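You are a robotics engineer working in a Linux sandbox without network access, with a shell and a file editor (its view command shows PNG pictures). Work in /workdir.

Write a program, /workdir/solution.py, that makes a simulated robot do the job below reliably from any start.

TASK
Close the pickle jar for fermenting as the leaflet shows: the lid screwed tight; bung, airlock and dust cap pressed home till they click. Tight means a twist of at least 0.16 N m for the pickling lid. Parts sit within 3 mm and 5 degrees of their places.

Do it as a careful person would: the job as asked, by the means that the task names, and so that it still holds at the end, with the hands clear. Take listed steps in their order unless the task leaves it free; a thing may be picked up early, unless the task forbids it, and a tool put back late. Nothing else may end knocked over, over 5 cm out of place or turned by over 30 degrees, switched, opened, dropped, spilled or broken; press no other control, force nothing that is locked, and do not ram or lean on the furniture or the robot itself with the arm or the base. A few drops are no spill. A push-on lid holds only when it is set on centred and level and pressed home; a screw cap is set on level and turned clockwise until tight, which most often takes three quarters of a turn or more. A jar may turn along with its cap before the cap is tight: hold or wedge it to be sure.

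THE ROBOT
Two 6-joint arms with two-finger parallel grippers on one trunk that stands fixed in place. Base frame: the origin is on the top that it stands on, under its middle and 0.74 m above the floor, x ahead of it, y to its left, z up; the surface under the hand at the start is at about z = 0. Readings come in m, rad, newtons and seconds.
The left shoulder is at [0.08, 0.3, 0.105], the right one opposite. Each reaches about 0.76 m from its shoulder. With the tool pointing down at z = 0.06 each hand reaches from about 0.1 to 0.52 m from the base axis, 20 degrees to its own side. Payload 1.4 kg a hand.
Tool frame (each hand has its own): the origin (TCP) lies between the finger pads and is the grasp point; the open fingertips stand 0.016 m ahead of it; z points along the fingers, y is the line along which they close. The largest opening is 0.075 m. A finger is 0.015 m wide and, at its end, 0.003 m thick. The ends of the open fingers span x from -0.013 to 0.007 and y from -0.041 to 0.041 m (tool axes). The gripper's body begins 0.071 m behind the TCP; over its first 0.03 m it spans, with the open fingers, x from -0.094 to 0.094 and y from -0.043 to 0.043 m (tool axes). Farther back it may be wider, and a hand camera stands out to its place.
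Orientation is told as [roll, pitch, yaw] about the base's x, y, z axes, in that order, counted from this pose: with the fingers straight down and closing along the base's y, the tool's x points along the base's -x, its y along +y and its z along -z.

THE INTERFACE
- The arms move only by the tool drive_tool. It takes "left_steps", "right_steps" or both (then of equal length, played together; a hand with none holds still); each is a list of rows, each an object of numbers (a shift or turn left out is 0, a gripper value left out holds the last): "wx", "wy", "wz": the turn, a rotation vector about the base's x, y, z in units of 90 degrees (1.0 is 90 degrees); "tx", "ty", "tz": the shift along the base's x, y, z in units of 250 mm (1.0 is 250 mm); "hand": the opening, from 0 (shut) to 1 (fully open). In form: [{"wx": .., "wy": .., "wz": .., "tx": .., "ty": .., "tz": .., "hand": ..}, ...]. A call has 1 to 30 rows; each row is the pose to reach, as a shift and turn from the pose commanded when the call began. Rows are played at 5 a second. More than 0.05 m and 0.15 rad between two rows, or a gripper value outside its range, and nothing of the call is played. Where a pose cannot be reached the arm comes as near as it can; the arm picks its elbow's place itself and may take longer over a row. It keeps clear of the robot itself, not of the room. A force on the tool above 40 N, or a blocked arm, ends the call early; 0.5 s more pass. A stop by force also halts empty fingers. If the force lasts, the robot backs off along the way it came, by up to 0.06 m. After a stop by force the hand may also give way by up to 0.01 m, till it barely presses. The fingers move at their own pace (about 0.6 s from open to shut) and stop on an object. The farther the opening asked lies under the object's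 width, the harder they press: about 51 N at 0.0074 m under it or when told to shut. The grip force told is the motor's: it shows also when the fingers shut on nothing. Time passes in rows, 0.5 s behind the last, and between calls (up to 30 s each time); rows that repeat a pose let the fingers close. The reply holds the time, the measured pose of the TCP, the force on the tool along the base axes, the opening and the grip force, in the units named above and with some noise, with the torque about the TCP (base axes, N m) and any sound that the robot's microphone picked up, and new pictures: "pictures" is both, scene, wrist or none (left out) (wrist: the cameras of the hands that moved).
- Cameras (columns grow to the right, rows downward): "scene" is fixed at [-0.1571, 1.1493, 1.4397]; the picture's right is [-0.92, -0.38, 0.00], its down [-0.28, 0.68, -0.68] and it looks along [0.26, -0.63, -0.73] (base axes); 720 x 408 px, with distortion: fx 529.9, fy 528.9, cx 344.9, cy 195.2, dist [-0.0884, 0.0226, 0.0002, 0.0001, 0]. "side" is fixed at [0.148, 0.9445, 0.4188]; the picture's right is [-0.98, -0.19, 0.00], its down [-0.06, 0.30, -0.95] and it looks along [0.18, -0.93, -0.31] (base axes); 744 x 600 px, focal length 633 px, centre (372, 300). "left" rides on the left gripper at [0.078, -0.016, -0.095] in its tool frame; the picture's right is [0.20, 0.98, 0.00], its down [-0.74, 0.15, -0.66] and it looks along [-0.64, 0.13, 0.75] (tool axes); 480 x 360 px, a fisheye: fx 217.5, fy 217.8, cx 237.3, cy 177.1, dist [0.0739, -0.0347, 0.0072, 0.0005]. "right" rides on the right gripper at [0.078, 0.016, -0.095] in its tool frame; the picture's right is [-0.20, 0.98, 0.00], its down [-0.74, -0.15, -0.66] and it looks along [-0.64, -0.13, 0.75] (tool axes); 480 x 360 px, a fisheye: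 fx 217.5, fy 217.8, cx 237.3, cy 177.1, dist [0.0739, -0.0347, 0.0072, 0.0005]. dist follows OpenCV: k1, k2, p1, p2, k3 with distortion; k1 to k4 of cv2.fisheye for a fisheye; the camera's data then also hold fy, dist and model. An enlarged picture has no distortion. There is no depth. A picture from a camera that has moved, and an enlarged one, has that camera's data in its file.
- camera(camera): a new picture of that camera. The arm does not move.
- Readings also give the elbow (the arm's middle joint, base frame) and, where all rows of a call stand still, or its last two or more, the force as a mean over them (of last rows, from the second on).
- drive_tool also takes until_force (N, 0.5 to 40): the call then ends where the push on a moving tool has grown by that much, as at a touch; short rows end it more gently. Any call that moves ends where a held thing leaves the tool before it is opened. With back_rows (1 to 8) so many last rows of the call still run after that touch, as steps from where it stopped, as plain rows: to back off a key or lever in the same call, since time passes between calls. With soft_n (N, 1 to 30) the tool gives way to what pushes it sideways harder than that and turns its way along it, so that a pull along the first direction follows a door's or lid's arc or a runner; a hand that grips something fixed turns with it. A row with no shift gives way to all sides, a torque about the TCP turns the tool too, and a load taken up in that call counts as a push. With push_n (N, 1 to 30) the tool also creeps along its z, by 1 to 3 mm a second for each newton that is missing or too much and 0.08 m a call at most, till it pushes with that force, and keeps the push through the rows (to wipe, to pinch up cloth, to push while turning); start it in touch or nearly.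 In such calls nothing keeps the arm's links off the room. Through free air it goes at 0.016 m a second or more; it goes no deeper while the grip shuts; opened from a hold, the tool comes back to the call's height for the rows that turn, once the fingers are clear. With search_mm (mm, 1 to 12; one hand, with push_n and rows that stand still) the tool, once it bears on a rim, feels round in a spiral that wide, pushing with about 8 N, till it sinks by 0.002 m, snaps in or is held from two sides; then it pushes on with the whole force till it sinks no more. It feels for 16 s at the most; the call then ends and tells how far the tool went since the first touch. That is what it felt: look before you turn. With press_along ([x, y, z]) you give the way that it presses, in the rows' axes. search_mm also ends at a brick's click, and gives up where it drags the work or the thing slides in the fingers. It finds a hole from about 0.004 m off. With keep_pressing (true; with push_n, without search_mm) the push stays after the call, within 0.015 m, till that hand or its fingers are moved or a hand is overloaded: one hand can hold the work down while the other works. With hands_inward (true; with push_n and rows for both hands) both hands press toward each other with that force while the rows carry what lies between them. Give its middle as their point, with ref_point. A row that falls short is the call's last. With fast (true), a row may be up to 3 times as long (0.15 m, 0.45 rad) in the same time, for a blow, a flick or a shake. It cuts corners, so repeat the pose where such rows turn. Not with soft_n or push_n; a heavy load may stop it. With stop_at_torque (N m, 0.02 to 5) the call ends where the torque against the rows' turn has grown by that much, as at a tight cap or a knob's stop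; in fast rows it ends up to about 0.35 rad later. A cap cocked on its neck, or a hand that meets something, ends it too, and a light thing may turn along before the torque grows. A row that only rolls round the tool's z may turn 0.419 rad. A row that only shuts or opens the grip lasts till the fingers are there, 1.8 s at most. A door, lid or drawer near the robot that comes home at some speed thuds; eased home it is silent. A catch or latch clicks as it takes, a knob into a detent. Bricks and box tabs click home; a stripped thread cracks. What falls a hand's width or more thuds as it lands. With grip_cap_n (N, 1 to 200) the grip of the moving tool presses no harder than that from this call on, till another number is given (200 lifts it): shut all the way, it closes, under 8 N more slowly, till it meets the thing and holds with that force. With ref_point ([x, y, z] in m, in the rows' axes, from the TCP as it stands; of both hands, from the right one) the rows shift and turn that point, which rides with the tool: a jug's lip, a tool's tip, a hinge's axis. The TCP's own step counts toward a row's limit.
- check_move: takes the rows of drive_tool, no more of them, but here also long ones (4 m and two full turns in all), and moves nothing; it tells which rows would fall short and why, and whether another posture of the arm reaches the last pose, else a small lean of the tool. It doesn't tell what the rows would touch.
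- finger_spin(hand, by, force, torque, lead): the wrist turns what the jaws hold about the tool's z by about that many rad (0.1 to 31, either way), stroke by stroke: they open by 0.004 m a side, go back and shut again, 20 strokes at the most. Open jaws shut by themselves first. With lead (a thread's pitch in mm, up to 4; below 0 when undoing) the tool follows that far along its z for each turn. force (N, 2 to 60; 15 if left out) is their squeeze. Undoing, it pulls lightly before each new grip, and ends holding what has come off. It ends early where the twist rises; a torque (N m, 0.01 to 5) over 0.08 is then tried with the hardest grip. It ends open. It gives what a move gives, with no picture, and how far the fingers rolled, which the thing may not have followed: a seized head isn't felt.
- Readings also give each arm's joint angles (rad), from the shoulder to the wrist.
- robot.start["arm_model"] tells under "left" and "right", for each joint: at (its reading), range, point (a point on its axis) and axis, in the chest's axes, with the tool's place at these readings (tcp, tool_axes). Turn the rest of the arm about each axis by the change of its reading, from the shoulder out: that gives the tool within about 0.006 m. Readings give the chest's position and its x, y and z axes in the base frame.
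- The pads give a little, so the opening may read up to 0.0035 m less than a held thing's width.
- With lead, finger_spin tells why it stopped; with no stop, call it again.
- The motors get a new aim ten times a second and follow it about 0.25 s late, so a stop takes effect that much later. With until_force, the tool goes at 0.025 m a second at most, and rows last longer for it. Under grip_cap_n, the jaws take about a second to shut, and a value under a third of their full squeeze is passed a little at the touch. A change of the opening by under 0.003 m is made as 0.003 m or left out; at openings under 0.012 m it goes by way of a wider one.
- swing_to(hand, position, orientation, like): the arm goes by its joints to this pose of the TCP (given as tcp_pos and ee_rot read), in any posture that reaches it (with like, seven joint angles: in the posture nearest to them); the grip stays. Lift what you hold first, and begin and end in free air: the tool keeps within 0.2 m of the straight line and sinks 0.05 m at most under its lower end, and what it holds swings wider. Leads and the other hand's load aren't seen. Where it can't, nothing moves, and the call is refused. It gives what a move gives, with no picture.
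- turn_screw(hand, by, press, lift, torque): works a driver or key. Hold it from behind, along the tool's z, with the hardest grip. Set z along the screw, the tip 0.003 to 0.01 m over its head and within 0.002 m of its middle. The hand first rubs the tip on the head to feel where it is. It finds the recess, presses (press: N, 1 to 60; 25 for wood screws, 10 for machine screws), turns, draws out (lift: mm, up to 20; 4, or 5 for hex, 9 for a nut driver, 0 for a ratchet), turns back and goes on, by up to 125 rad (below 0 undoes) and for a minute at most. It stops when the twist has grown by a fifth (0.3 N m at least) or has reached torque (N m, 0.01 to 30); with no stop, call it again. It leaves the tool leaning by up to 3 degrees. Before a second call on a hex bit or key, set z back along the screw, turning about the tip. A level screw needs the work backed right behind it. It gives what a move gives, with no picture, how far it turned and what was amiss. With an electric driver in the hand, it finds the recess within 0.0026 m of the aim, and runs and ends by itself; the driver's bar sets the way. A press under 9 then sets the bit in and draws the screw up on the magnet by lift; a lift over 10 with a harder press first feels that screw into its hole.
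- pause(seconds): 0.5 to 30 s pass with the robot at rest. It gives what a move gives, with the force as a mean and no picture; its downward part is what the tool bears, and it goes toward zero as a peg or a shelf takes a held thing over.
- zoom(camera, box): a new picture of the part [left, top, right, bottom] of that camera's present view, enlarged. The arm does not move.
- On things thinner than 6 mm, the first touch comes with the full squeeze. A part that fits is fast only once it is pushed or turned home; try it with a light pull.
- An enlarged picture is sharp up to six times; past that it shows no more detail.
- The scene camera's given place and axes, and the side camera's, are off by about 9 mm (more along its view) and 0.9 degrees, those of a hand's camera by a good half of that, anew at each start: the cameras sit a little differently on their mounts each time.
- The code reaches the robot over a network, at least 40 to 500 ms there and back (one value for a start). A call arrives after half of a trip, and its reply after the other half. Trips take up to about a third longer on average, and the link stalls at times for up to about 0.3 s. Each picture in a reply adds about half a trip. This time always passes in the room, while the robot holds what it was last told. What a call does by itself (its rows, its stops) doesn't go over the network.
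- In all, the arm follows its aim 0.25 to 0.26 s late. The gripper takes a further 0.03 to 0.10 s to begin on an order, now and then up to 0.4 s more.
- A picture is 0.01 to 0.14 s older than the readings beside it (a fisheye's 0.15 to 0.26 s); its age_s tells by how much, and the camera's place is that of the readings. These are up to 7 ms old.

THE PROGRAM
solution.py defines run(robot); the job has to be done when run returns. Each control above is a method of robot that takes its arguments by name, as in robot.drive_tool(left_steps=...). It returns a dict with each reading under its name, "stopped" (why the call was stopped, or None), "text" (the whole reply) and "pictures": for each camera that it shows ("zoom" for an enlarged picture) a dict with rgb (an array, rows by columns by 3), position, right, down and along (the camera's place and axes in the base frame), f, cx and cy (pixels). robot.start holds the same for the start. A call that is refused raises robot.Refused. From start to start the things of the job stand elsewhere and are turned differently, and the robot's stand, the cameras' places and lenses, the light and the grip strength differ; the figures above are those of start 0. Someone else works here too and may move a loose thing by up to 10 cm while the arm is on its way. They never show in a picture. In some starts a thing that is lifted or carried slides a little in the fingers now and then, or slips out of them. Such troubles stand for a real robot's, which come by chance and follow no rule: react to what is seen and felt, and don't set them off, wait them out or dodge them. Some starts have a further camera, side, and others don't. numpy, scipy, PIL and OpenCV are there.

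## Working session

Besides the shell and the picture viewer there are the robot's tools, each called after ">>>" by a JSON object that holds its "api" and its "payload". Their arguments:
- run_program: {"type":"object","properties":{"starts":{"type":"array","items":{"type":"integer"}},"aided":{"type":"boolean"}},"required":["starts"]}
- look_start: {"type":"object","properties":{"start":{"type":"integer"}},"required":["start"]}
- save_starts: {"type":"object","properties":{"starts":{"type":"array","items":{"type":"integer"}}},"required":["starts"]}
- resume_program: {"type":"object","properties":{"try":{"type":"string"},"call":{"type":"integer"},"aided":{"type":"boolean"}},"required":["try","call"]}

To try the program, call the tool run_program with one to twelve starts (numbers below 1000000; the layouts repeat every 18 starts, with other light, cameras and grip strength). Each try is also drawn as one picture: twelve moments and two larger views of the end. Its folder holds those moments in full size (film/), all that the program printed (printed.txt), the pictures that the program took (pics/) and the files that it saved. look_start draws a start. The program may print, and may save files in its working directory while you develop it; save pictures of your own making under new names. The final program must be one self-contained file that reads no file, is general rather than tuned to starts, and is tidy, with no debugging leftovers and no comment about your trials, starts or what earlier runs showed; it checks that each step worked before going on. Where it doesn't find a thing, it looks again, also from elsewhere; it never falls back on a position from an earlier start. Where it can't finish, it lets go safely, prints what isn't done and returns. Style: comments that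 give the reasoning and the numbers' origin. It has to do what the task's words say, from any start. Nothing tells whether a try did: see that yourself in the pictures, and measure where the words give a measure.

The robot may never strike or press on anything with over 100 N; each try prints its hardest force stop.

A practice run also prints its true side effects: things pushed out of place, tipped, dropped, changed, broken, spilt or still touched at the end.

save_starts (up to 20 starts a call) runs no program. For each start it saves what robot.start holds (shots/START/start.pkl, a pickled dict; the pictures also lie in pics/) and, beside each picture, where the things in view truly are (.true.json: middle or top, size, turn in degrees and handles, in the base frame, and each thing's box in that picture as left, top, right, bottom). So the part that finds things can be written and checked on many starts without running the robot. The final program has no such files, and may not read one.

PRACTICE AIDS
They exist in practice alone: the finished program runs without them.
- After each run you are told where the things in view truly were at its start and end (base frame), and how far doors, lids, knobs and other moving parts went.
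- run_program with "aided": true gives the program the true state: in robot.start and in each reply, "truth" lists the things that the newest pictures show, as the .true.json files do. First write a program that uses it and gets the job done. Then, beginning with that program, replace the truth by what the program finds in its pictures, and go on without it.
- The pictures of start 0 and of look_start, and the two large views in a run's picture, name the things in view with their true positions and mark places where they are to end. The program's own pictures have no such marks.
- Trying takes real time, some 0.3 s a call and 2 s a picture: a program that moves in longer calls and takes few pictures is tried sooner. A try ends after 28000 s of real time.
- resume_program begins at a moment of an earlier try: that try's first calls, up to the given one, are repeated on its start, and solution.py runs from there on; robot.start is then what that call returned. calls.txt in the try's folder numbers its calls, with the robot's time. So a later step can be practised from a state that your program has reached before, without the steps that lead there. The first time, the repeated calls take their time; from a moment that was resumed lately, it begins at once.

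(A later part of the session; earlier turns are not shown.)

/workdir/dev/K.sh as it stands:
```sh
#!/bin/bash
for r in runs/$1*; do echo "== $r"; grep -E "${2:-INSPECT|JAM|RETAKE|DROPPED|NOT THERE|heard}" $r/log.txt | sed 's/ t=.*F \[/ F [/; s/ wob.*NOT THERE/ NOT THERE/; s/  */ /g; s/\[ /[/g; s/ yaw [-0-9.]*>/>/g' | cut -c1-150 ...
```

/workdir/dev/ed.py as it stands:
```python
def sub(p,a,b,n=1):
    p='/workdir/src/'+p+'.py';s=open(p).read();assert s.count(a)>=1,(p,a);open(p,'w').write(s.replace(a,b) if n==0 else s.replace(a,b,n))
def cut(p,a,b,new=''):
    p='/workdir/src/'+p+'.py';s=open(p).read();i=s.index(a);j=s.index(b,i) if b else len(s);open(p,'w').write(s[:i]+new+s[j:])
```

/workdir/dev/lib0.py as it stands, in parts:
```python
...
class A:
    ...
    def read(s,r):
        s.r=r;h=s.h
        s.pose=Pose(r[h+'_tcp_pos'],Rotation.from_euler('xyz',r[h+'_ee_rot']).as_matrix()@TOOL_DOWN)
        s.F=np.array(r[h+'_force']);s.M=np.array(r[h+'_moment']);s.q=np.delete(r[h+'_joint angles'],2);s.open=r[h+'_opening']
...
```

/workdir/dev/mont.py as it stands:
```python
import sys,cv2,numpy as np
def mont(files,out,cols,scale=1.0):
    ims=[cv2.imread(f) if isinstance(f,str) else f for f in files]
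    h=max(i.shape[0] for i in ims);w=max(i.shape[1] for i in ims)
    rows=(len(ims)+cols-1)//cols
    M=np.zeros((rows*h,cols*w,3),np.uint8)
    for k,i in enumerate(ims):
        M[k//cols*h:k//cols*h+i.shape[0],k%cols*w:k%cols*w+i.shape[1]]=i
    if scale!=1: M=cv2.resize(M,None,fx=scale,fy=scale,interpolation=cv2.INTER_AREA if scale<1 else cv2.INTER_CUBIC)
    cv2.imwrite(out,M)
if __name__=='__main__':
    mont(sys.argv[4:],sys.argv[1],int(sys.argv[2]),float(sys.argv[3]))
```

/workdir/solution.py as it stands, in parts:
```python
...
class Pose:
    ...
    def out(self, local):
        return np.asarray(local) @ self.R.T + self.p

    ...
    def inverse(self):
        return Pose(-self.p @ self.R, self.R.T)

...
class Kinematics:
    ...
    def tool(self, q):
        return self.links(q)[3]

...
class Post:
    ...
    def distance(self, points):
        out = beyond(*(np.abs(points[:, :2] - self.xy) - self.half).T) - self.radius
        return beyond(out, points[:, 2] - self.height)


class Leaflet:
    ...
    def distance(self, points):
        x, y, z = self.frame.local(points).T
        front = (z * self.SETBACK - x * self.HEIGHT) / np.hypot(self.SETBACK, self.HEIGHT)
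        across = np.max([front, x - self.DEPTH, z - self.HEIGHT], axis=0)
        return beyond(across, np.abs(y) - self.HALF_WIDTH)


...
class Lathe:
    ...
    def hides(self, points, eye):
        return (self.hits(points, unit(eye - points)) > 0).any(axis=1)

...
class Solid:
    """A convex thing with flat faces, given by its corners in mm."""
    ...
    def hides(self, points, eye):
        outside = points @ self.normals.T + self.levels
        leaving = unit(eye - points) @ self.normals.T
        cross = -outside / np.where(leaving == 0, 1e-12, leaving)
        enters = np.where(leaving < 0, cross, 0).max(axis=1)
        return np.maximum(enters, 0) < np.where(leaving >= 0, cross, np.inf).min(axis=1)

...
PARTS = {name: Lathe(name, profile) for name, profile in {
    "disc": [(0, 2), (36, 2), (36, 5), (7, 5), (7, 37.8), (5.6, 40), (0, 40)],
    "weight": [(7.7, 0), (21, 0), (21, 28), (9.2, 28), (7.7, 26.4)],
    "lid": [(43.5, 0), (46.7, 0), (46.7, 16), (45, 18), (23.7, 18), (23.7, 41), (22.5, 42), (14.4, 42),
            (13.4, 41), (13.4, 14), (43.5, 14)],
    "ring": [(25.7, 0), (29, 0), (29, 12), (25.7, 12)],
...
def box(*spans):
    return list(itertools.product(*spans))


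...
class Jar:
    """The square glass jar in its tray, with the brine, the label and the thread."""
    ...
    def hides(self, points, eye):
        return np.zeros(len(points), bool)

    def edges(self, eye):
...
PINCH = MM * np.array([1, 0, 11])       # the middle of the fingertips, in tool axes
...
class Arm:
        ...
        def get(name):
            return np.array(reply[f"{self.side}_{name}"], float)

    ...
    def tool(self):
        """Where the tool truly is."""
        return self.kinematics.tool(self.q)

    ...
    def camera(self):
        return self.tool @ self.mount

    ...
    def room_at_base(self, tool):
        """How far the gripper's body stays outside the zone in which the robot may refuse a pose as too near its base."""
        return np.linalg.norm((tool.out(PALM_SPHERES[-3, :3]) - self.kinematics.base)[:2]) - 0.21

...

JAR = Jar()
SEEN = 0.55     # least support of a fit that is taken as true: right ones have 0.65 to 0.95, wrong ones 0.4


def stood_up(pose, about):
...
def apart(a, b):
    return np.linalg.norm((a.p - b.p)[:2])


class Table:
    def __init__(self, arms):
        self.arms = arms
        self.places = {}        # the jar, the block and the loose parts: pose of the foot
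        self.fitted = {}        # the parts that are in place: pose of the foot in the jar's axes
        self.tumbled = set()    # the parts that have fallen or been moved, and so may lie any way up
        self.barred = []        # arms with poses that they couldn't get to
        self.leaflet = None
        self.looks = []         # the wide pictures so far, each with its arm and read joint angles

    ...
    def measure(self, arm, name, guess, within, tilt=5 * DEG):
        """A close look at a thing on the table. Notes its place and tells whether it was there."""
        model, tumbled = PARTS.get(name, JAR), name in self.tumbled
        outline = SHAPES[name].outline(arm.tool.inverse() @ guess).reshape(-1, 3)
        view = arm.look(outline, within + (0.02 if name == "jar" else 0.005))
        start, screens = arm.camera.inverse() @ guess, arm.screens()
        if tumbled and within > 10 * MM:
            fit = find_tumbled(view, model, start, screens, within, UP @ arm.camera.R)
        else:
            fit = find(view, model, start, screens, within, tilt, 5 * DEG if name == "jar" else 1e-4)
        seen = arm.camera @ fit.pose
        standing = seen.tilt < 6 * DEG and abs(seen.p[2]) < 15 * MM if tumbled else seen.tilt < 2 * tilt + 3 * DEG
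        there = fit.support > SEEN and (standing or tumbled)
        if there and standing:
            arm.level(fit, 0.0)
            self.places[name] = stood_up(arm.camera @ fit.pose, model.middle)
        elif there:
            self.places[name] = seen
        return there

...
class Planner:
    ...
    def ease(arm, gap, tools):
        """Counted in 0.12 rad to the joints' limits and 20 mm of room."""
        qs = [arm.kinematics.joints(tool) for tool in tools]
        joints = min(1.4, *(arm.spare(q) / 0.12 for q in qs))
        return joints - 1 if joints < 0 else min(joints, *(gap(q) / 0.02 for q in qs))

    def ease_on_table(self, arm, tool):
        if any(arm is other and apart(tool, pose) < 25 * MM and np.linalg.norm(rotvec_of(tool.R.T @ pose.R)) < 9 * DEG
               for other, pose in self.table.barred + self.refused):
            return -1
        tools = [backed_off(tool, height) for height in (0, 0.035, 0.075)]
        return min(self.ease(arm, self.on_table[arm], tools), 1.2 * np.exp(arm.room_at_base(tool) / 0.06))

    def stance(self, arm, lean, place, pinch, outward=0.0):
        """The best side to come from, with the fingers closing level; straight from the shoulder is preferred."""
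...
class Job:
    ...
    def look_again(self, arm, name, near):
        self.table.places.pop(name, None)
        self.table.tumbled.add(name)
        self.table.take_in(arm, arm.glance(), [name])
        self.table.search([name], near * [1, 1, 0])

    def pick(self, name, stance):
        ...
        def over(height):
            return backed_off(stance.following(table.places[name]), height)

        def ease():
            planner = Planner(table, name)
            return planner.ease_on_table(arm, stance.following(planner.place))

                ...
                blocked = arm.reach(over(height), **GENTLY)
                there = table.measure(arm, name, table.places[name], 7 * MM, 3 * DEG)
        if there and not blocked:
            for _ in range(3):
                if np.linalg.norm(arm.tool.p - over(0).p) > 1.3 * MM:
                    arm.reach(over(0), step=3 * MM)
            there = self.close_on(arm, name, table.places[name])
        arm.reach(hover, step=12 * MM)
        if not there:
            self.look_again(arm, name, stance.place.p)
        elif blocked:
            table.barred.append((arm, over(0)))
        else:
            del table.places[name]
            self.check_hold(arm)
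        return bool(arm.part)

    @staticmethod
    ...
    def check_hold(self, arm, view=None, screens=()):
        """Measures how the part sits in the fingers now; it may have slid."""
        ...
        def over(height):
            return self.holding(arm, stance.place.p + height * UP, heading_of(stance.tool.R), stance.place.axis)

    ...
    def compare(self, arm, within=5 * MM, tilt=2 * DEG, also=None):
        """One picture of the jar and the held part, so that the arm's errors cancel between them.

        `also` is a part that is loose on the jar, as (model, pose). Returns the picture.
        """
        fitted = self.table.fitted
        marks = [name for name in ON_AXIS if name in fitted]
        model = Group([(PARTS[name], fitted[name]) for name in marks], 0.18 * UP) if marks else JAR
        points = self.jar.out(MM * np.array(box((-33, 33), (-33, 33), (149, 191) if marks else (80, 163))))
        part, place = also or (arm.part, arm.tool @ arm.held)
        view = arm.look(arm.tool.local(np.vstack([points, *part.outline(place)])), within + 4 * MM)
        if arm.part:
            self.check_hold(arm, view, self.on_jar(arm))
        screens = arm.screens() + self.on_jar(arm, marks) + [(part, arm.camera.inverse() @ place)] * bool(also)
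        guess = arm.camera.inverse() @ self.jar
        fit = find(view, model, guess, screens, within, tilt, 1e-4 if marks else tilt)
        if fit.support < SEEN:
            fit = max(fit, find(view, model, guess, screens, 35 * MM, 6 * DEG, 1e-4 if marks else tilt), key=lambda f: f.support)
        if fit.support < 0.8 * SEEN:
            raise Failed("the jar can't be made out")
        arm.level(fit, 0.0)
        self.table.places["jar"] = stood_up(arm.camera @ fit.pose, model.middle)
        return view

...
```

>>> {"api": "run_program", "payload": {"starts": [14,15,16]}}

```text
start 14: the program ran to its end; ended at 688 s after 340 calls; force stops 0; side effects: none; picture: runs/027_start14/film.png
truly, at the start (base frame, m): pressing disc middle [0.082, 0.082, 0.02], turned -173.0 degrees; stoneware weight middle [0.303, -0.256, 0.014], turned -28.0 degrees; day ring middle [0.368, 0.105, 0.006], turned 139.0 degrees; airlock bell middle [0.293, -0.172, 0.017], turned -159.0 degrees; pickling lid middle [0.502, 0.154, 0.021], turned 179.0 degrees; rubber bung middle [0.286, -0.013, 0.013], turned 88.0 degrees; airlock middle [0.248, -0.083, 0.038], turned 57.0 degrees; dust cap middle [0.431, -0.49, 0.007], turned -75.0 degrees; airlock block middle [0.44, -0.34, 0.014], turned -90.0 degrees; pickle jar middle [0.4, -0.12, 0.086], turned -90.0 degrees; pickling leaflet middle [0.692, 0.18, 0.133], turned -89.0 degrees; canning jar middle [0.75, -0.54, 0.059], turned -76.0 degrees
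truly, at the end (base frame, m): pressing disc middle [0.4, -0.121, 0.14], turned 126.0 degrees; stoneware weight middle [0.4, -0.12, 0.139], turned -3.0 degrees; day ring middle [0.399, -0.12, 0.173], turned 125.0 degrees; pickling lid middle [0.4, -0.12, 0.17], turned -16.0 degrees; rubber bung middle [0.4, -0.12, 0.19], turned 64.0 degrees; airlock middle [0.4, -0.12, 0.221], turned 37.0 degrees; dust cap middle [0.4, -0.12, 0.256], turned -20.0 degrees; airlock block middle [0.44, -0.34, 0.014], turned -90.0 degrees; pickle jar middle [0.4, -0.12, 0.086], turned -91.0 degrees
The jar is closed: the lid is tight, and the bung, the airlock and the cap are home.

start 15: the program ran to its end; ended at 509 s after 317 calls; force stops 0; side effects: none; picture: runs/027_start15/film.png
truly, at the start (base frame, m): pressing disc middle [0.4, 0.159, 0.02], turned -66.0 degrees; stoneware weight middle [0.114, 0.173, 0.014], turned -120.0 degrees; day ring middle [0.228, -0.043, 0.006], turned 137.0 degrees; airlock bell middle [0.298, -0.233, 0.017], turned -7.0 degrees; pickling lid middle [0.573, -0.128, 0.021], turned -143.0 degrees; rubber bung middle [0.359, -0.437, 0.013], turned 30.0 degrees; airlock middle [0.203, -0.191, 0.038], turned -121.0 degrees; dust cap middle [0.535, -0.401, 0.007], turned -8.0 degrees; airlock block middle [0.44, -0.34, 0.014], turned -90.0 degrees; pickle jar middle [0.4, -0.12, 0.086], turned -90.0 degrees; pickling leaflet middle [0.604, 0.269, 0.133], turned -83.0 degrees; canning jar middle [0.75, -0.54, 0.059], turned -76.0 degrees
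truly, at the end (base frame, m): pressing disc middle [0.401, -0.121, 0.14], turned -95.0 degrees; stoneware weight middle [0.401, -0.12, 0.139], turned 152.0 degrees; day ring middle [0.401, -0.121, 0.173], turned 107.0 degrees; airlock bell middle [0.401, -0.122, 0.23], turned -63.0 degrees; pickling lid middle [0.4, -0.12, 0.17], turned 104.0 degrees; rubber bung middle [0.4, -0.12, 0.19], turned 83.0 degrees; airlock middle [0.4, -0.12, 0.221], turned -61.0 degrees; dust cap middle [0.4, -0.12, 0.256], turned 82.0 degrees; airlock block middle [0.44, -0.34, 0.014], turned -90.0 degrees; pickle jar middle [0.4, -0.12, 0.086], turned -92.0 degrees; pickling leaflet middle [0.604, 0.269, 0.133], turned -83.0 degrees
The jar is closed: the lid is tight, and the bung, the airlock and the cap are home.

start 16: the program ran to its end; ended at 930 s after 409 calls; force stops 0; side effects: none; picture: runs/027_start16/film.png
truly, at the start (base frame, m): pressing disc middle [0.148, 0.087, 0.02], turned 180.0 degrees; stoneware weight middle [0.229, -0.002, 0.014], turned -8.0 degrees; day ring middle [0.241, 0.286, 0.006], turned 72.0 degrees; airlock bell middle [0.429, -0.416, 0.017], turned 92.0 degrees; pickling lid middle [0.388, 0.317, 0.021], turned -90.0 degrees; rubber bung middle [0.255, -0.134, 0.013], turned 62.0 degrees; airlock middle [0.348, -0.292, 0.038], turned -151.0 degrees; dust cap middle [0.539, -0.487, 0.007], turned 0.0 degrees; airlock block middle [0.44, -0.34, 0.014], turned -90.0 degrees; pickle jar middle [0.4, -0.12, 0.086], turned -90.0 degrees; pickling leaflet middle [0.679, 0.113, 0.133], turned -88.0 degrees; canning jar middle [0.75, -0.54, 0.059], turned -76.0 degrees
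truly, at the end (base frame, m): pressing disc middle [0.399, -0.121, 0.14], turned 127.0 degrees; stoneware weight middle [0.4, -0.121, 0.139], turned -89.0 degrees; day ring middle [0.399, -0.12, 0.173], turned 26.0 degrees; airlock bell middle [0.429, -0.416, 0.017], turned 92.0 degrees; pickling lid middle [0.4, -0.12, 0.17], turned 75.0 degrees; rubber bung middle [0.4, -0.12, 0.19], turned 29.0 degrees; airlock middle [0.4, -0.12, 0.221], turned -123.0 degrees; dust cap middle [0.539, -0.487, 0.007], turned 0.0 degrees; airlock block middle [0.44, -0.34, 0.014], turned -90.0 degrees; pickle jar middle [0.4, -0.12, 0.086], turned -92.0 degrees
Stopped, as the bell couldn't be brought to the jar. Not fitted: bell, cap.
```

```bash
cd /workdir && tail -32 runs/027_start16/calls.txt | cut -c1-120; python dev/mont.py pics/m.jpg 4 0.55 $(ls runs/027_start16/pics/*.png | tail -12)
```

```text
378 842.3 s zoom
379 852.2 s drive_tool
380 852.5 s camera
381 853.0 s zoom
382 862.4 s drive_tool
383 862.7 s zoom
384 866.0 s drive_tool
385 866.3 s zoom
386 870.0 s drive_tool
387 870.3 s camera
388 870.8 s zoom
389 880.6 s drive_tool
390 880.9 s camera
391 881.4 s zoom
392 890.6 s drive_tool
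393 890.9 s zoom
394 893.9 s drive_tool
395 894.1 s zoom
396 897.6 s drive_tool
397 897.9 s camera
398 898.4 s zoom
399 906.8 s drive_tool
400 907.1 s camera
401 907.6 s zoom
402 915.0 s drive_tool
403 915.3 s zoom
404 918.2 s drive_tool
405 918.5 s zoom
406 921.8 s drive_tool
407 922.0 s camera
408 922.5 s zoom
409 930.0 s drive_tool
```

View /workdir/pics/m.jpg

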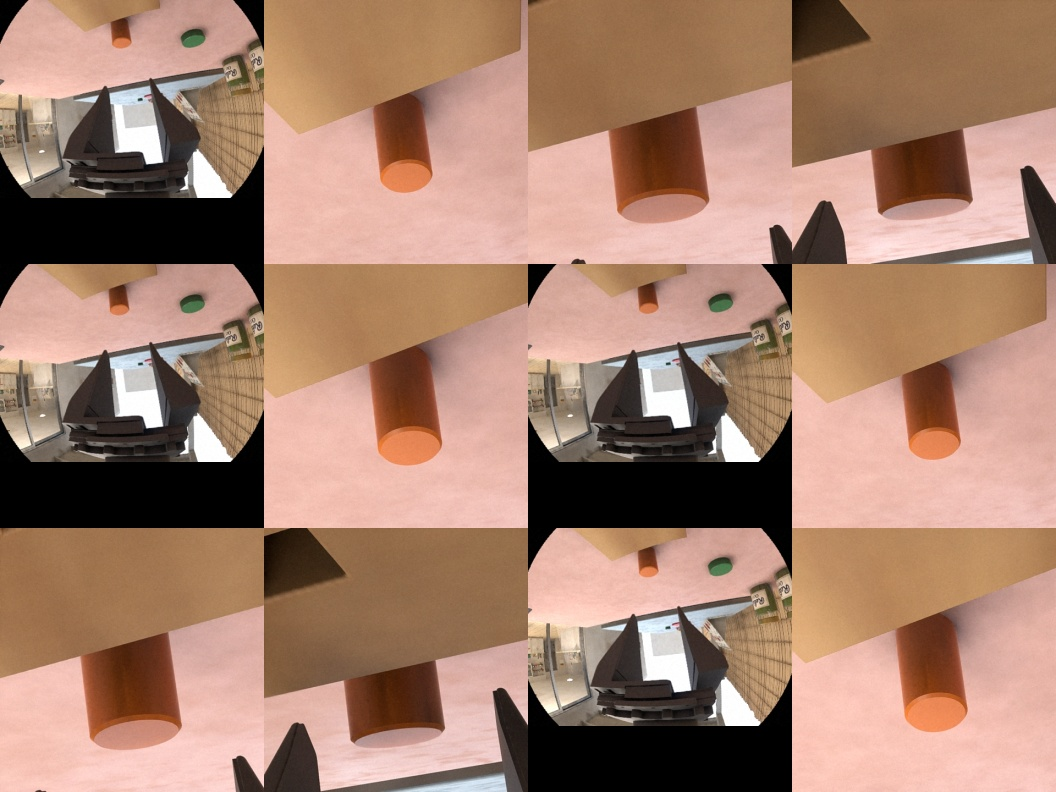

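```bash
cd /workdir && cat > /tmp/e.py <<'EOF'
exec(open('/workdir/dev/ed.py').read())
sub('d_fit','''        return np.zeros(len(points), bool)
''','''        return self.tray.hides(points, eye) | self.glass.hides(points, eye)
''')
sub('g_table','''JAR = Jar()
''','''JAR = Jar()
# The spare block's place is only roughly known, so it is taken as 5 mm larger than it is.
MODELS = {**PARTS, "jar": JAR, "block": Solid("wood", box((-45, 45), (-45, 45), (0, 31)))}
''')
sub('g_table',"model, tumbled = PARTS.get(name, JAR), name in self.tumbled","model, tumbled = MODELS[name], name in self.tumbled")
sub('g_table','''        start, screens = arm.camera.inverse() @ guess, arm.screens()
''','''        start = arm.camera.inverse() @ guess
        screens = arm.screens() + [(MODELS[other], arm.camera.inverse() @ place) for other, place in self.places.items()
                                   if other != name and apart(place, guess) < 0.15]
''')
sub('h_plan','''        return min(self.ease(arm, self.on_table[arm], tools), 1.2 * np.exp(arm.room_at_base(tool) / 0.06))
''','''        ease = min(self.ease(arm, self.on_table[arm], tools), 1.2 * np.exp(arm.room_at_base(tool) / 0.06))
        sight = np.linspace(tool.out(arm.mount.p), tool.out(PINCH) * [1, 1, 0.3], 12)
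        return 0.45 if ease > 0.45 and any(thing.distance(sight).min() < 0 for thing in self.others) else ease
''')
sub('i_job','''        if not there:
            self.look_again(arm, name, stance.place.p)
        elif blocked:
            table.barred.append((arm, over(0)))
        else:
            del table.places[name]
            self.check_hold(arm)
        return bool(arm.part)
''','''        if arm.part:
            del table.places[name]
            self.check_hold(arm)
            return True
        table.barred.append((arm, over(0)))
        if not there:
            self.look_again(arm, name, stance.place.p)
        return False
''')
sub('g_table',"# arms with poses that they couldn't get to","# arms with poses in which they didn't get the part")
EOF
python /tmp/e.py; echo "exec(open('/workdir/dev/h.py').read())" > solution.py
```

```text
(no output)
```

>>> {"api": "run_program", "payload": {"starts": [16,18,21,22,23,24,25,27,28,35], "aided": true}}

```text
start 16: the program ran to its end; ended at 666 s after 333 calls; force stops 0; side effects: none; picture: runs/028_start16/film.png
truly, at the start (base frame, m): pressing disc middle [0.148, 0.087, 0.02], turned 180.0 degrees; stoneware weight middle [0.229, -0.002, 0.014], turned -8.0 degrees; day ring middle [0.241, 0.286, 0.006], turned 72.0 degrees; airlock bell middle [0.429, -0.416, 0.017], turned 92.0 degrees; pickling lid middle [0.388, 0.317, 0.021], turned -90.0 degrees; rubber bung middle [0.255, -0.134, 0.013], turned 62.0 degrees; airlock middle [0.348, -0.292, 0.038], turned -151.0 degrees; dust cap middle [0.539, -0.487, 0.007], turned 0.0 degrees; airlock block middle [0.44, -0.34, 0.014], turned -90.0 degrees; pickle jar middle [0.4, -0.12, 0.086], turned -90.0 degrees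; pickling leaflet middle [0.679, 0.113, 0.133], turned -88.0 degrees; canning jar middle [0.75, -0.54, 0.059], turned -76.0 degrees
truly, at the end (base frame, m): pressing disc middle [0.399, -0.12, 0.14], turned 127.0 degrees; stoneware weight middle [0.398, -0.12, 0.139], turned -44.0 degrees; day ring middle [0.399, -0.119, 0.173], turned 27.0 degrees; pickling lid middle [0.4, -0.12, 0.17], turned 76.0 degrees; rubber bung middle [0.4, -0.12, 0.19], turned 30.0 degrees; airlock middle [0.4, -0.12, 0.221], turned -123.0 degrees; dust cap middle [0.4, -0.12, 0.256], turned 43.0 degrees; airlock block middle [0.44, -0.34, 0.014], turned -90.0 degrees; pickle jar middle [0.4, -0.12, 0.086], turned -91.0 degrees
The jar is closed: the lid is tight, and the bung, the airlock and the cap are home.

start 18: the program ran to its end; ended at 515 s after 294 calls; force stops 0; side effects: none; picture: runs/028_start18/film.png
truly, at the start (base frame, m): pressing disc middle [0.39, 0.095, 0.02], turned -143.0 degrees; stoneware weight middle [0.457, 0.36, 0.014], turned -89.0 degrees; day ring middle [0.261, 0.198, 0.006], turned 167.0 degrees; airlock bell middle [0.259, -0.182, 0.017], turned -38.0 degrees; pickling lid middle [0.168, 0.085, 0.021], turned -165.0 degrees; rubber bung middle [0.533, -0.233, 0.013], turned -75.0 degrees; airlock middle [0.225, -0.331, 0.038], turned 50.0 degrees; dust cap middle [0.323, -0.414, 0.007], turned 67.0 degrees; airlock block middle [0.39, -0.29, 0.014], turned -90.0 degrees; pickle jar middle [0.35, -0.07, 0.086], turned -90.0 degrees; pickling leaflet middle [0.66, 0.245, 0.133], turned -92.0 degrees; canning jar middle [0.7, -0.49, 0.059], turned -76.0 degrees; canning jar middle [0.67, -0.6, 0.059], turned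 -101.0 degrees
truly, at the end (base frame, m): pressing disc middle [0.35, -0.07, 0.14], turned -148.0 degrees; stoneware weight middle [0.35, -0.069, 0.139], turned -151.0 degrees; day ring middle [0.35, -0.071, 0.173], turned 142.0 degrees; airlock bell middle [0.352, -0.07, 0.23], turned -109.0 degrees; pickling lid middle [0.35, -0.07, 0.17], turned 67.0 degrees; rubber bung middle [0.35, -0.07, 0.19], turned -43.0 degrees; airlock middle [0.35, -0.07, 0.221], turned 171.0 degrees; dust cap middle [0.35, -0.07, 0.256], turned 133.0 degrees; airlock block middle [0.39, -0.29, 0.014], turned -90.0 degrees; pickle jar middle [0.35, -0.07, 0.086], turned -92.0 degrees; pickling leaflet middle [0.66, 0.245, 0.133], turned -92.0 degrees; canning jar middle [0.67, -0.6, 0.059], turned -101.0 degrees
The jar is closed: the lid is tight, and the bung, the airlock and the cap are home.

start 21: the program ran to its end; ended at 608 s after 344 calls; force stops 0; side effects: none; picture: runs/028_start21/film.png
truly, at the start (base frame, m): pressing disc middle [0.167, 0.026, 0.02], turned -16.0 degrees; stoneware weight middle [0.079, 0.089, 0.014], turned -27.0 degrees; day ring middle [0.278, 0.249, 0.006], turned -61.0 degrees; airlock bell middle [0.318, -0.405, 0.017], turned 68.0 degrees; pickling lid middle [0.359, 0.104, 0.021], turned 53.0 degrees; rubber bung middle [0.168, -0.183, 0.013], turned 82.0 degrees; airlock middle [0.514, -0.186, 0.038], turned 134.0 degrees; dust cap middle [0.288, -0.276, 0.007], turned 44.0 degrees; airlock block middle [0.39, -0.29, 0.014], turned -90.0 degrees; pickle jar middle [0.35, -0.07, 0.086], turned -90.0 degrees; pickling leaflet middle [0.587, 0.109, 0.133], turned -80.0 degrees; canning jar middle [0.7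, -0.49, 0.059], turned -76.0 degrees; canning jar middle [0.67, -0.6, 0.059], turned -101.0 degrees
truly, at the end (base frame, m): pressing disc middle [0.349, -0.071, 0.14], turned -53.0 degrees; stoneware weight middle [0.348, -0.07, 0.139], turned 55.0 degrees; day ring middle [0.35, -0.069, 0.173], turned -16.0 degrees; airlock bell middle [0.351, -0.07, 0.23], turned 134.0 degrees; pickling lid middle [0.35, -0.07, 0.17], turned -60.0 degrees; rubber bung middle [0.35, -0.07, 0.19], turned 107.0 degrees; airlock middle [0.35, -0.07, 0.221], turned 157.0 degrees; dust cap middle [0.35, -0.07, 0.256], turned 108.0 degrees; airlock block middle [0.39, -0.29, 0.014], turned -90.0 degrees; pickle jar middle [0.35, -0.07, 0.086], turned -91.0 degrees; canning jar middle [0.67, -0.6, 0.059], turned -101.0 degrees
The jar is closed: the lid is tight, and the bung, the airlock and the cap are home.

start 22: the program ran to its end; ended at 209 s after 130 calls; force stops 0; side effects: none; picture: runs/028_start22/film.png
truly, at the start (base frame, m): pressing disc middle [0.407, 0.252, 0.02], turned -14.0 degrees; stoneware weight middle [0.157, 0.041, 0.014], turned 141.0 degrees; day ring middle [0.337, 0.373, 0.006], turned -106.0 degrees; airlock bell middle [0.454, -0.14, 0.017], turned 133.0 degrees; pickling lid middle [0.49, 0.127, 0.021], turned 107.0 degrees; rubber bung middle [0.288, 0.083, 0.013], turned 41.0 degrees; airlock middle [0.323, -0.452, 0.038], turned -153.0 degrees; dust cap middle [0.338, -0.383, 0.007], turned -2.0 degrees; airlock block middle [0.44, -0.24, 0.014], turned -90.0 degrees; pickle jar middle [0.4, -0.02, 0.086], turned -90.0 degrees; pickling leaflet middle [0.694, 0.271, 0.133], turned -91.0 degrees; canning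 jar middle [0.75, -0.44, 0.059], turned -76.0 degrees
truly, at the end (base frame, m): pressing disc middle [0.398, -0.022, 0.14], turned -47.0 degrees; stoneware weight middle [0.397, -0.022, 0.139], turned 106.0 degrees; day ring middle [0.337, 0.373, 0.006], turned -106.0 degrees; airlock bell middle [0.454, -0.14, 0.017], turned 133.0 degrees; pickling lid middle [0.49, 0.127, 0.021], turned 107.0 degrees; rubber bung middle [0.288, 0.083, 0.013], turned 41.0 degrees; airlock middle [0.323, -0.452, 0.038], turned -153.0 degrees; dust cap middle [0.338, -0.383, 0.007], turned -2.0 degrees; airlock block middle [0.44, -0.24, 0.014], turned -90.0 degrees
Stopped, as the weight doesn't sit right. Not fitted: weight, lid, ring, bung, airlock, bell, cap.

start 23: the program ran to its end; ended at 530 s after 319 calls; force stops 0; side effects: none; picture: runs/028_start23/film.png
truly, at the start (base frame, m): pressing disc middle [0.221, 0.081, 0.02], turned -86.0 degrees; stoneware weight middle [0.311, 0.211, 0.014], turned -37.0 degrees; day ring middle [0.542, -0.036, 0.006], turned 164.0 degrees; airlock bell middle [0.319, -0.175, 0.017], turned 91.0 degrees; pickling lid middle [0.327, 0.375, 0.021], turned -76.0 degrees; rubber bung middle [0.494, -0.36, 0.013], turned -32.0 degrees; airlock middle [0.272, -0.336, 0.038], turned 146.0 degrees; dust cap middle [0.348, -0.417, 0.007], turned -170.0 degrees; airlock block middle [0.39, -0.24, 0.014], turned -90.0 degrees; pickling leaflet middle [0.628, 0.302, 0.133], turned -89.0 degrees; pickle jar middle [0.35, -0.02, 0.086], turned -90.0 degrees; canning jar middle [0.7, -0.44, 0.059], turned -76.0 degrees; canning jar middle [0.67, -0.55, 0.059], turned -101.0 degrees
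truly, at the end (base frame, m): pressing disc middle [0.349, -0.02, 0.14], turned -112.0 degrees; stoneware weight middle [0.349, -0.021, 0.139], turned -70.0 degrees; day ring middle [0.351, -0.021, 0.173], turned 166.0 degrees; airlock bell middle [0.352, -0.02, 0.23], turned 149.0 degrees; pickling lid middle [0.35, -0.02, 0.17], turned 130.0 degrees; rubber bung middle [0.35, -0.02, 0.19], turned 19.0 degrees; airlock middle [0.35, -0.02, 0.221], turned -92.0 degrees; dust cap middle [0.35, -0.02, 0.256], turned -104.0 degrees; airlock block middle [0.39, -0.24, 0.014], turned -90.0 degrees; pickling leaflet middle [0.628, 0.302, 0.133], turned -89.0 degrees; canning jar middle [0.67, -0.55, 0.059], turned -101.0 degrees
The jar is closed: the lid is tight, and the bung, the airlock and the cap are home.

start 24: the program ran to its end; ended at 622 s after 327 calls; force stops 0; side effects: none; picture: runs/028_start24/film.png
truly, at the start (base frame, m): pressing disc middle [0.592, -0.085, 0.02], turned -69.0 degrees; stoneware weight middle [0.47, 0.273, 0.014], turned 162.0 degrees; day ring middle [0.37, 0.033, 0.006], turned 164.0 degrees; airlock bell middle [0.243, -0.392, 0.017], turned 141.0 degrees; pickling lid middle [0.429, 0.152, 0.021], turned -64.0 degrees; rubber bung middle [0.475, -0.263, 0.013], turned -121.0 degrees; airlock middle [0.266, -0.142, 0.038], turned -7.0 degrees; dust cap middle [0.445, -0.45, 0.007], turned 136.0 degrees; airlock block middle [0.44, -0.34, 0.014], turned -90.0 degrees; pickle jar middle [0.4, -0.12, 0.086], turned -90.0 degrees; pickling leaflet middle [0.692, 0.213, 0.133], turned -91.0 degrees; canning jar middle [0.75, -0.54, 0.059], turned -76.0 degrees
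truly, at the end (base frame, m): pressing disc middle [0.4, -0.12, 0.14], turned -105.0 degrees; stoneware weight middle [0.4, -0.12, 0.139], turned 34.0 degrees; day ring middle [0.4, -0.12, 0.173], turned 159.0 degrees; airlock bell middle [0.401, -0.121, 0.23], turned 117.0 degrees; pickling lid middle [0.4, -0.12, 0.17], turned -179.0 degrees; rubber bung middle [0.4, -0.12, 0.19], turned -167.0 degrees; airlock middle [0.4, -0.12, 0.221], turned -21.0 degrees; dust cap middle [0.4, -0.12, 0.256], turned 104.0 degrees; airlock block middle [0.44, -0.34, 0.014], turned -90.0 degrees; pickle jar middle [0.4, -0.12, 0.086], turned -92.0 degrees
The jar is closed: the lid is tight, and the bung, the airlock and the cap are home.

start 25: the program ran to its end; ended at 551 s after 309 calls; force stops 0; side effects: none; picture: runs/028_start25/film.png
truly, at the start (base frame, m): pressing disc middle [0.287, 0.103, 0.02], turned 11.0 degrees; stoneware weight middle [0.264, 0.21, 0.014], turned -148.0 degrees; day ring middle [0.388, 0.06, 0.006], turned 83.0 degrees; airlock bell middle [0.226, -0.307, 0.017], turned -61.0 degrees; pickling lid middle [0.154, 0.002, 0.021], turned 127.0 degrees; rubber bung middle [0.412, -0.109, 0.013], turned -11.0 degrees; airlock middle [0.479, -0.103, 0.038], turned 35.0 degrees; dust cap middle [0.154, -0.167, 0.007], turned -53.0 degrees; airlock block middle [0.34, -0.29, 0.014], turned -90.0 degrees; pickling leaflet middle [0.559, 0.211, 0.133], turned -96.0 degrees; pickle jar middle [0.3, -0.07, 0.086], turned -90.0 degrees; canning jar middle [0.65, -0.49, 0.059], turned -76.0 degrees; canning jar middle [0.62, -0.6, 0.059], turned -101.0 degrees
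truly, at the end (base frame, m): pressing disc middle [0.299, -0.07, 0.14], turned -9.0 degrees; stoneware weight middle [0.298, -0.07, 0.139], turned -175.0 degrees; day ring middle [0.3, -0.069, 0.173], turned 35.0 degrees; airlock bell middle [0.3, -0.07, 0.23], turned -33.0 degrees; pickling lid middle [0.3, -0.07, 0.17], turned 61.0 degrees; rubber bung middle [0.3, -0.07, 0.19], turned 31.0 degrees; airlock middle [0.3, -0.07, 0.221], turned 44.0 degrees; dust cap middle [0.3, -0.07, 0.256], turned -18.0 degrees; airlock block middle [0.34, -0.29, 0.014], turned -90.0 degrees; pickling leaflet middle [0.559, 0.211, 0.133], turned -96.0 degrees; pickle jar middle [0.3, -0.07, 0.086], turned -92.0 degrees; canning jar middle [0.65, -0.49, 0.059], turned -76.0 degrees; canning jar middle [0.62, -0.6, 0.059], turned -101.0 degrees
The jar is closed: the lid is tight, and the bung, the airlock and the cap are home.

start 27: the program ran to its end; ended at 565 s after 324 calls; force stops 0; side effects: none; picture: runs/028_start27/film.png
truly, at the start (base frame, m): pressing disc middle [0.285, 0.215, 0.02], turned 171.0 degrees; stoneware weight middle [0.156, 0.138, 0.014], turned -95.0 degrees; day ring middle [0.444, 0.036, 0.006], turned 140.0 degrees; airlock bell middle [0.121, -0.132, 0.017], turned -162.0 degrees; pickling lid middle [0.18, 0.043, 0.021], turned 171.0 degrees; rubber bung middle [0.43, -0.356, 0.013], turned 100.0 degrees; airlock middle [0.463, -0.051, 0.038], turned -114.0 degrees; dust cap middle [0.223, -0.139, 0.007], turned -170.0 degrees; pickling leaflet middle [0.529, 0.33, 0.133], turned -88.0 degrees; airlock block middle [0.34, -0.24, 0.014], turned -90.0 degrees; canning jar middle [0.65, -0.44, 0.059], turned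 -76.0 degrees; pickle jar middle [0.3, -0.02, 0.086], turned -90.0 degrees; canning jar middle [0.62, -0.55, 0.059], turned -101.0 degrees
truly, at the end (base frame, m): pressing disc middle [0.3, -0.019, 0.14], turned 126.0 degrees; stoneware weight middle [0.299, -0.02, 0.139], turned -133.0 degrees; day ring middle [0.299, -0.018, 0.173], turned 173.0 degrees; airlock bell middle [0.298, -0.02, 0.23], turned -124.0 degrees; pickling lid middle [0.3, -0.019, 0.17], turned 64.0 degrees; rubber bung middle [0.3, -0.019, 0.19], turned 157.0 degrees; airlock middle [0.3, -0.019, 0.221], turned -95.0 degrees; dust cap middle [0.3, -0.019, 0.256], turned 139.0 degrees; airlock block middle [0.34, -0.24, 0.014], turned -90.0 degrees; pickling leaflet middle [0.529, 0.33, 0.133], turned -88.0 degrees; canning jar middle [0.62, -0.55, 0.059], turned -101.0 degrees; canning jar middle [0.65, -0.44, 0.059], turned -76.0 degrees; pickle jar middle [0.3, -0.019, 0.086], turned -90.0 degrees
The jar is closed: the lid is tight, and the bung, the airlock and the cap are home.

start 28: the program ran to its end; ended at 601 s after 301 calls; force stops 0; side effects: none; picture: runs/028_start28/film.png
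truly, at the start (base frame, m): pressing disc middle [0.389, 0.232, 0.02], turned 86.0 degrees; stoneware weight middle [0.477, 0.094, 0.014], turned -65.0 degrees; day ring middle [0.339, 0.096, 0.006], turned -57.0 degrees; airlock bell middle [0.361, -0.23, 0.017], turned -131.0 degrees; pickling lid middle [0.194, 0.04, 0.021], turned 112.0 degrees; rubber bung middle [0.432, -0.146, 0.013], turned 178.0 degrees; airlock middle [0.222, -0.208, 0.038], turned -106.0 degrees; dust cap middle [0.395, -0.393, 0.007], turned 109.0 degrees; airlock block middle [0.44, -0.24, 0.014], turned -90.0 degrees; pickle jar middle [0.4, -0.02, 0.086], turned -90.0 degrees; pickling leaflet middle [0.679, 0.166, 0.133], turned -79.0 degrees; canning jar middle [0.75, -0.44, 0.059], turned -76.0 degrees; canning jar middle [0.72, -0.55, 0.059], turned -101.0 degrees
truly, at the end (base frame, m): pressing disc middle [0.398, -0.02, 0.14], turned 54.0 degrees; stoneware weight middle [0.398, -0.021, 0.139], turned -53.0 degrees; day ring middle [0.399, -0.02, 0.173], turned -35.0 degrees; airlock bell middle [0.399, -0.02, 0.23], turned -84.0 degrees; pickling lid middle [0.4, -0.02, 0.17], turned 40.0 degrees; rubber bung middle [0.4, -0.02, 0.19], turned -143.0 degrees; airlock middle [0.4, -0.02, 0.221], turned -77.0 degrees; dust cap middle [0.4, -0.02, 0.256], turned 164.0 degrees; airlock block middle [0.44, -0.24, 0.014], turned -90.0 degrees
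The jar is closed: the lid is tight, and the bung, the airlock and the cap are home.

start 35: the program ran to its end; ended at 607 s after 293 calls; force stops 0; side effects: none; picture: runs/028_start35/film.png
truly, at the start (base frame, m): pressing disc middle [0.422, 0.214, 0.02], turned -81.0 degrees; stoneware weight middle [0.291, -0.158, 0.014], turned -77.0 degrees; day ring middle [0.278, 0.111, 0.006], turned 155.0 degrees; airlock bell middle [0.24, -0.427, 0.017], turned -163.0 degrees; pickling lid middle [0.396, 0.075, 0.021], turned -172.0 degrees; rubber bung middle [0.27, -0.327, 0.013], turned 134.0 degrees; airlock middle [0.243, -0.225, 0.038], turned 9.0 degrees; dust cap middle [0.182, -0.327, 0.007], turned 54.0 degrees; airlock block middle [0.44, -0.34, 0.014], turned -90.0 degrees; pickle jar middle [0.4, -0.12, 0.086], turned -90.0 degrees; pickling leaflet middle [0.672, 0.078, 0.133], turned -101.0 degrees; canning jar middle [0.75, -0.54, 0.059], turned -76.0 degrees
truly, at the end (base frame, m): pressing disc middle [0.398, -0.122, 0.14], turned -120.0 degrees; stoneware weight middle [0.397, -0.122, 0.139], turned 17.0 degrees; day ring middle [0.4, -0.121, 0.173], turned 121.0 degrees; pickling lid middle [0.4, -0.12, 0.17], turned 76.0 degrees; rubber bung middle [0.4, -0.12, 0.19], turned -102.0 degrees; airlock middle [0.4, -0.12, 0.221], turned -51.0 degrees; dust cap middle [0.096, -0.296, 0.007], turned 54.0 degrees; airlock block middle [0.44, -0.34, 0.014], turned -90.0 degrees; pickle jar middle [0.4, -0.12, 0.086], turned -92.0 degrees
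Stopped, as no hand can get at the cap. Not fitted: cap.
```

```bash
cd /workdir; dev/K.sh 028 'JAM|RETAKE|DROPPED|NOT THERE|pop|via|thud|crack'
```

```text
== runs/028_start16
[11] measure disc sup 0.32 153 NOT THERE
[80] PLAN lid 0.4 left lean 32 twist 0 direct 0.14 via [210. -20. 0.] tilt 0.0 lean 32.0
The jar is closed: the lid is tight, and the bung, the airlock and the cap are home.
== runs/028_start18
The jar is closed: the lid is tight, and the bung, the airlock and the cap are home.
== runs/028_start21
The jar is closed: the lid is tight, and the bung, the airlock and the cap are home.
== runs/028_start22
[79] RETAKE weight [-2.3 -1.8 -0.5]
[92] RETAKE weight [-2.5 -2.1 -0.4]
[105] RETAKE weight [-2.5 -1.9 -0.4]
[116] RETAKE weight [-2.5 -1.8 -0.5]
[129] RETAKE weight [-2.5 -2.2 -0.3]
Stopped, as the weight doesn't sit right. Not fitted: weight, lid, ring, bung, airlock, bell, cap.
== runs/028_start23
[2] measure disc sup 0.31 60 NOT THERE
[147] measure ring sup 0.01 247 NOT THERE
The jar is closed: the lid is tight, and the bung, the airlock and the cap are home.
== runs/028_start24
[46] PLAN weight 0.4 left lean 20 twist 30 direct -1.78 via [210. -20. 0.] tilt 0.0 lean 20.0
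[163] measure ring sup 0.1 245 NOT THERE
The jar is closed: the lid is tight, and the bung, the airlock and the cap are home.
== runs/028_start25
[139] measure ring sup 0.17 240 NOT THERE
The jar is closed: the lid is tight, and the bung, the airlock and the cap are home.
== runs/028_start27
The jar is closed: the lid is tight, and the bung, the airlock and the cap are home.
== runs/028_start28
The jar is closed: the lid is tight, and the bung, the airlock and the cap are home.
== runs/028_start35
[285] PLAN cap 0.37 right lean -24 twist -19 direct 0.22 via [210. -20. 0.] tilt 0.0 lean -24.0
[289] measure cap sup 0.04 211 NOT THERE
Stopped, as no hand can get at the cap. Not fitted: cap.
```

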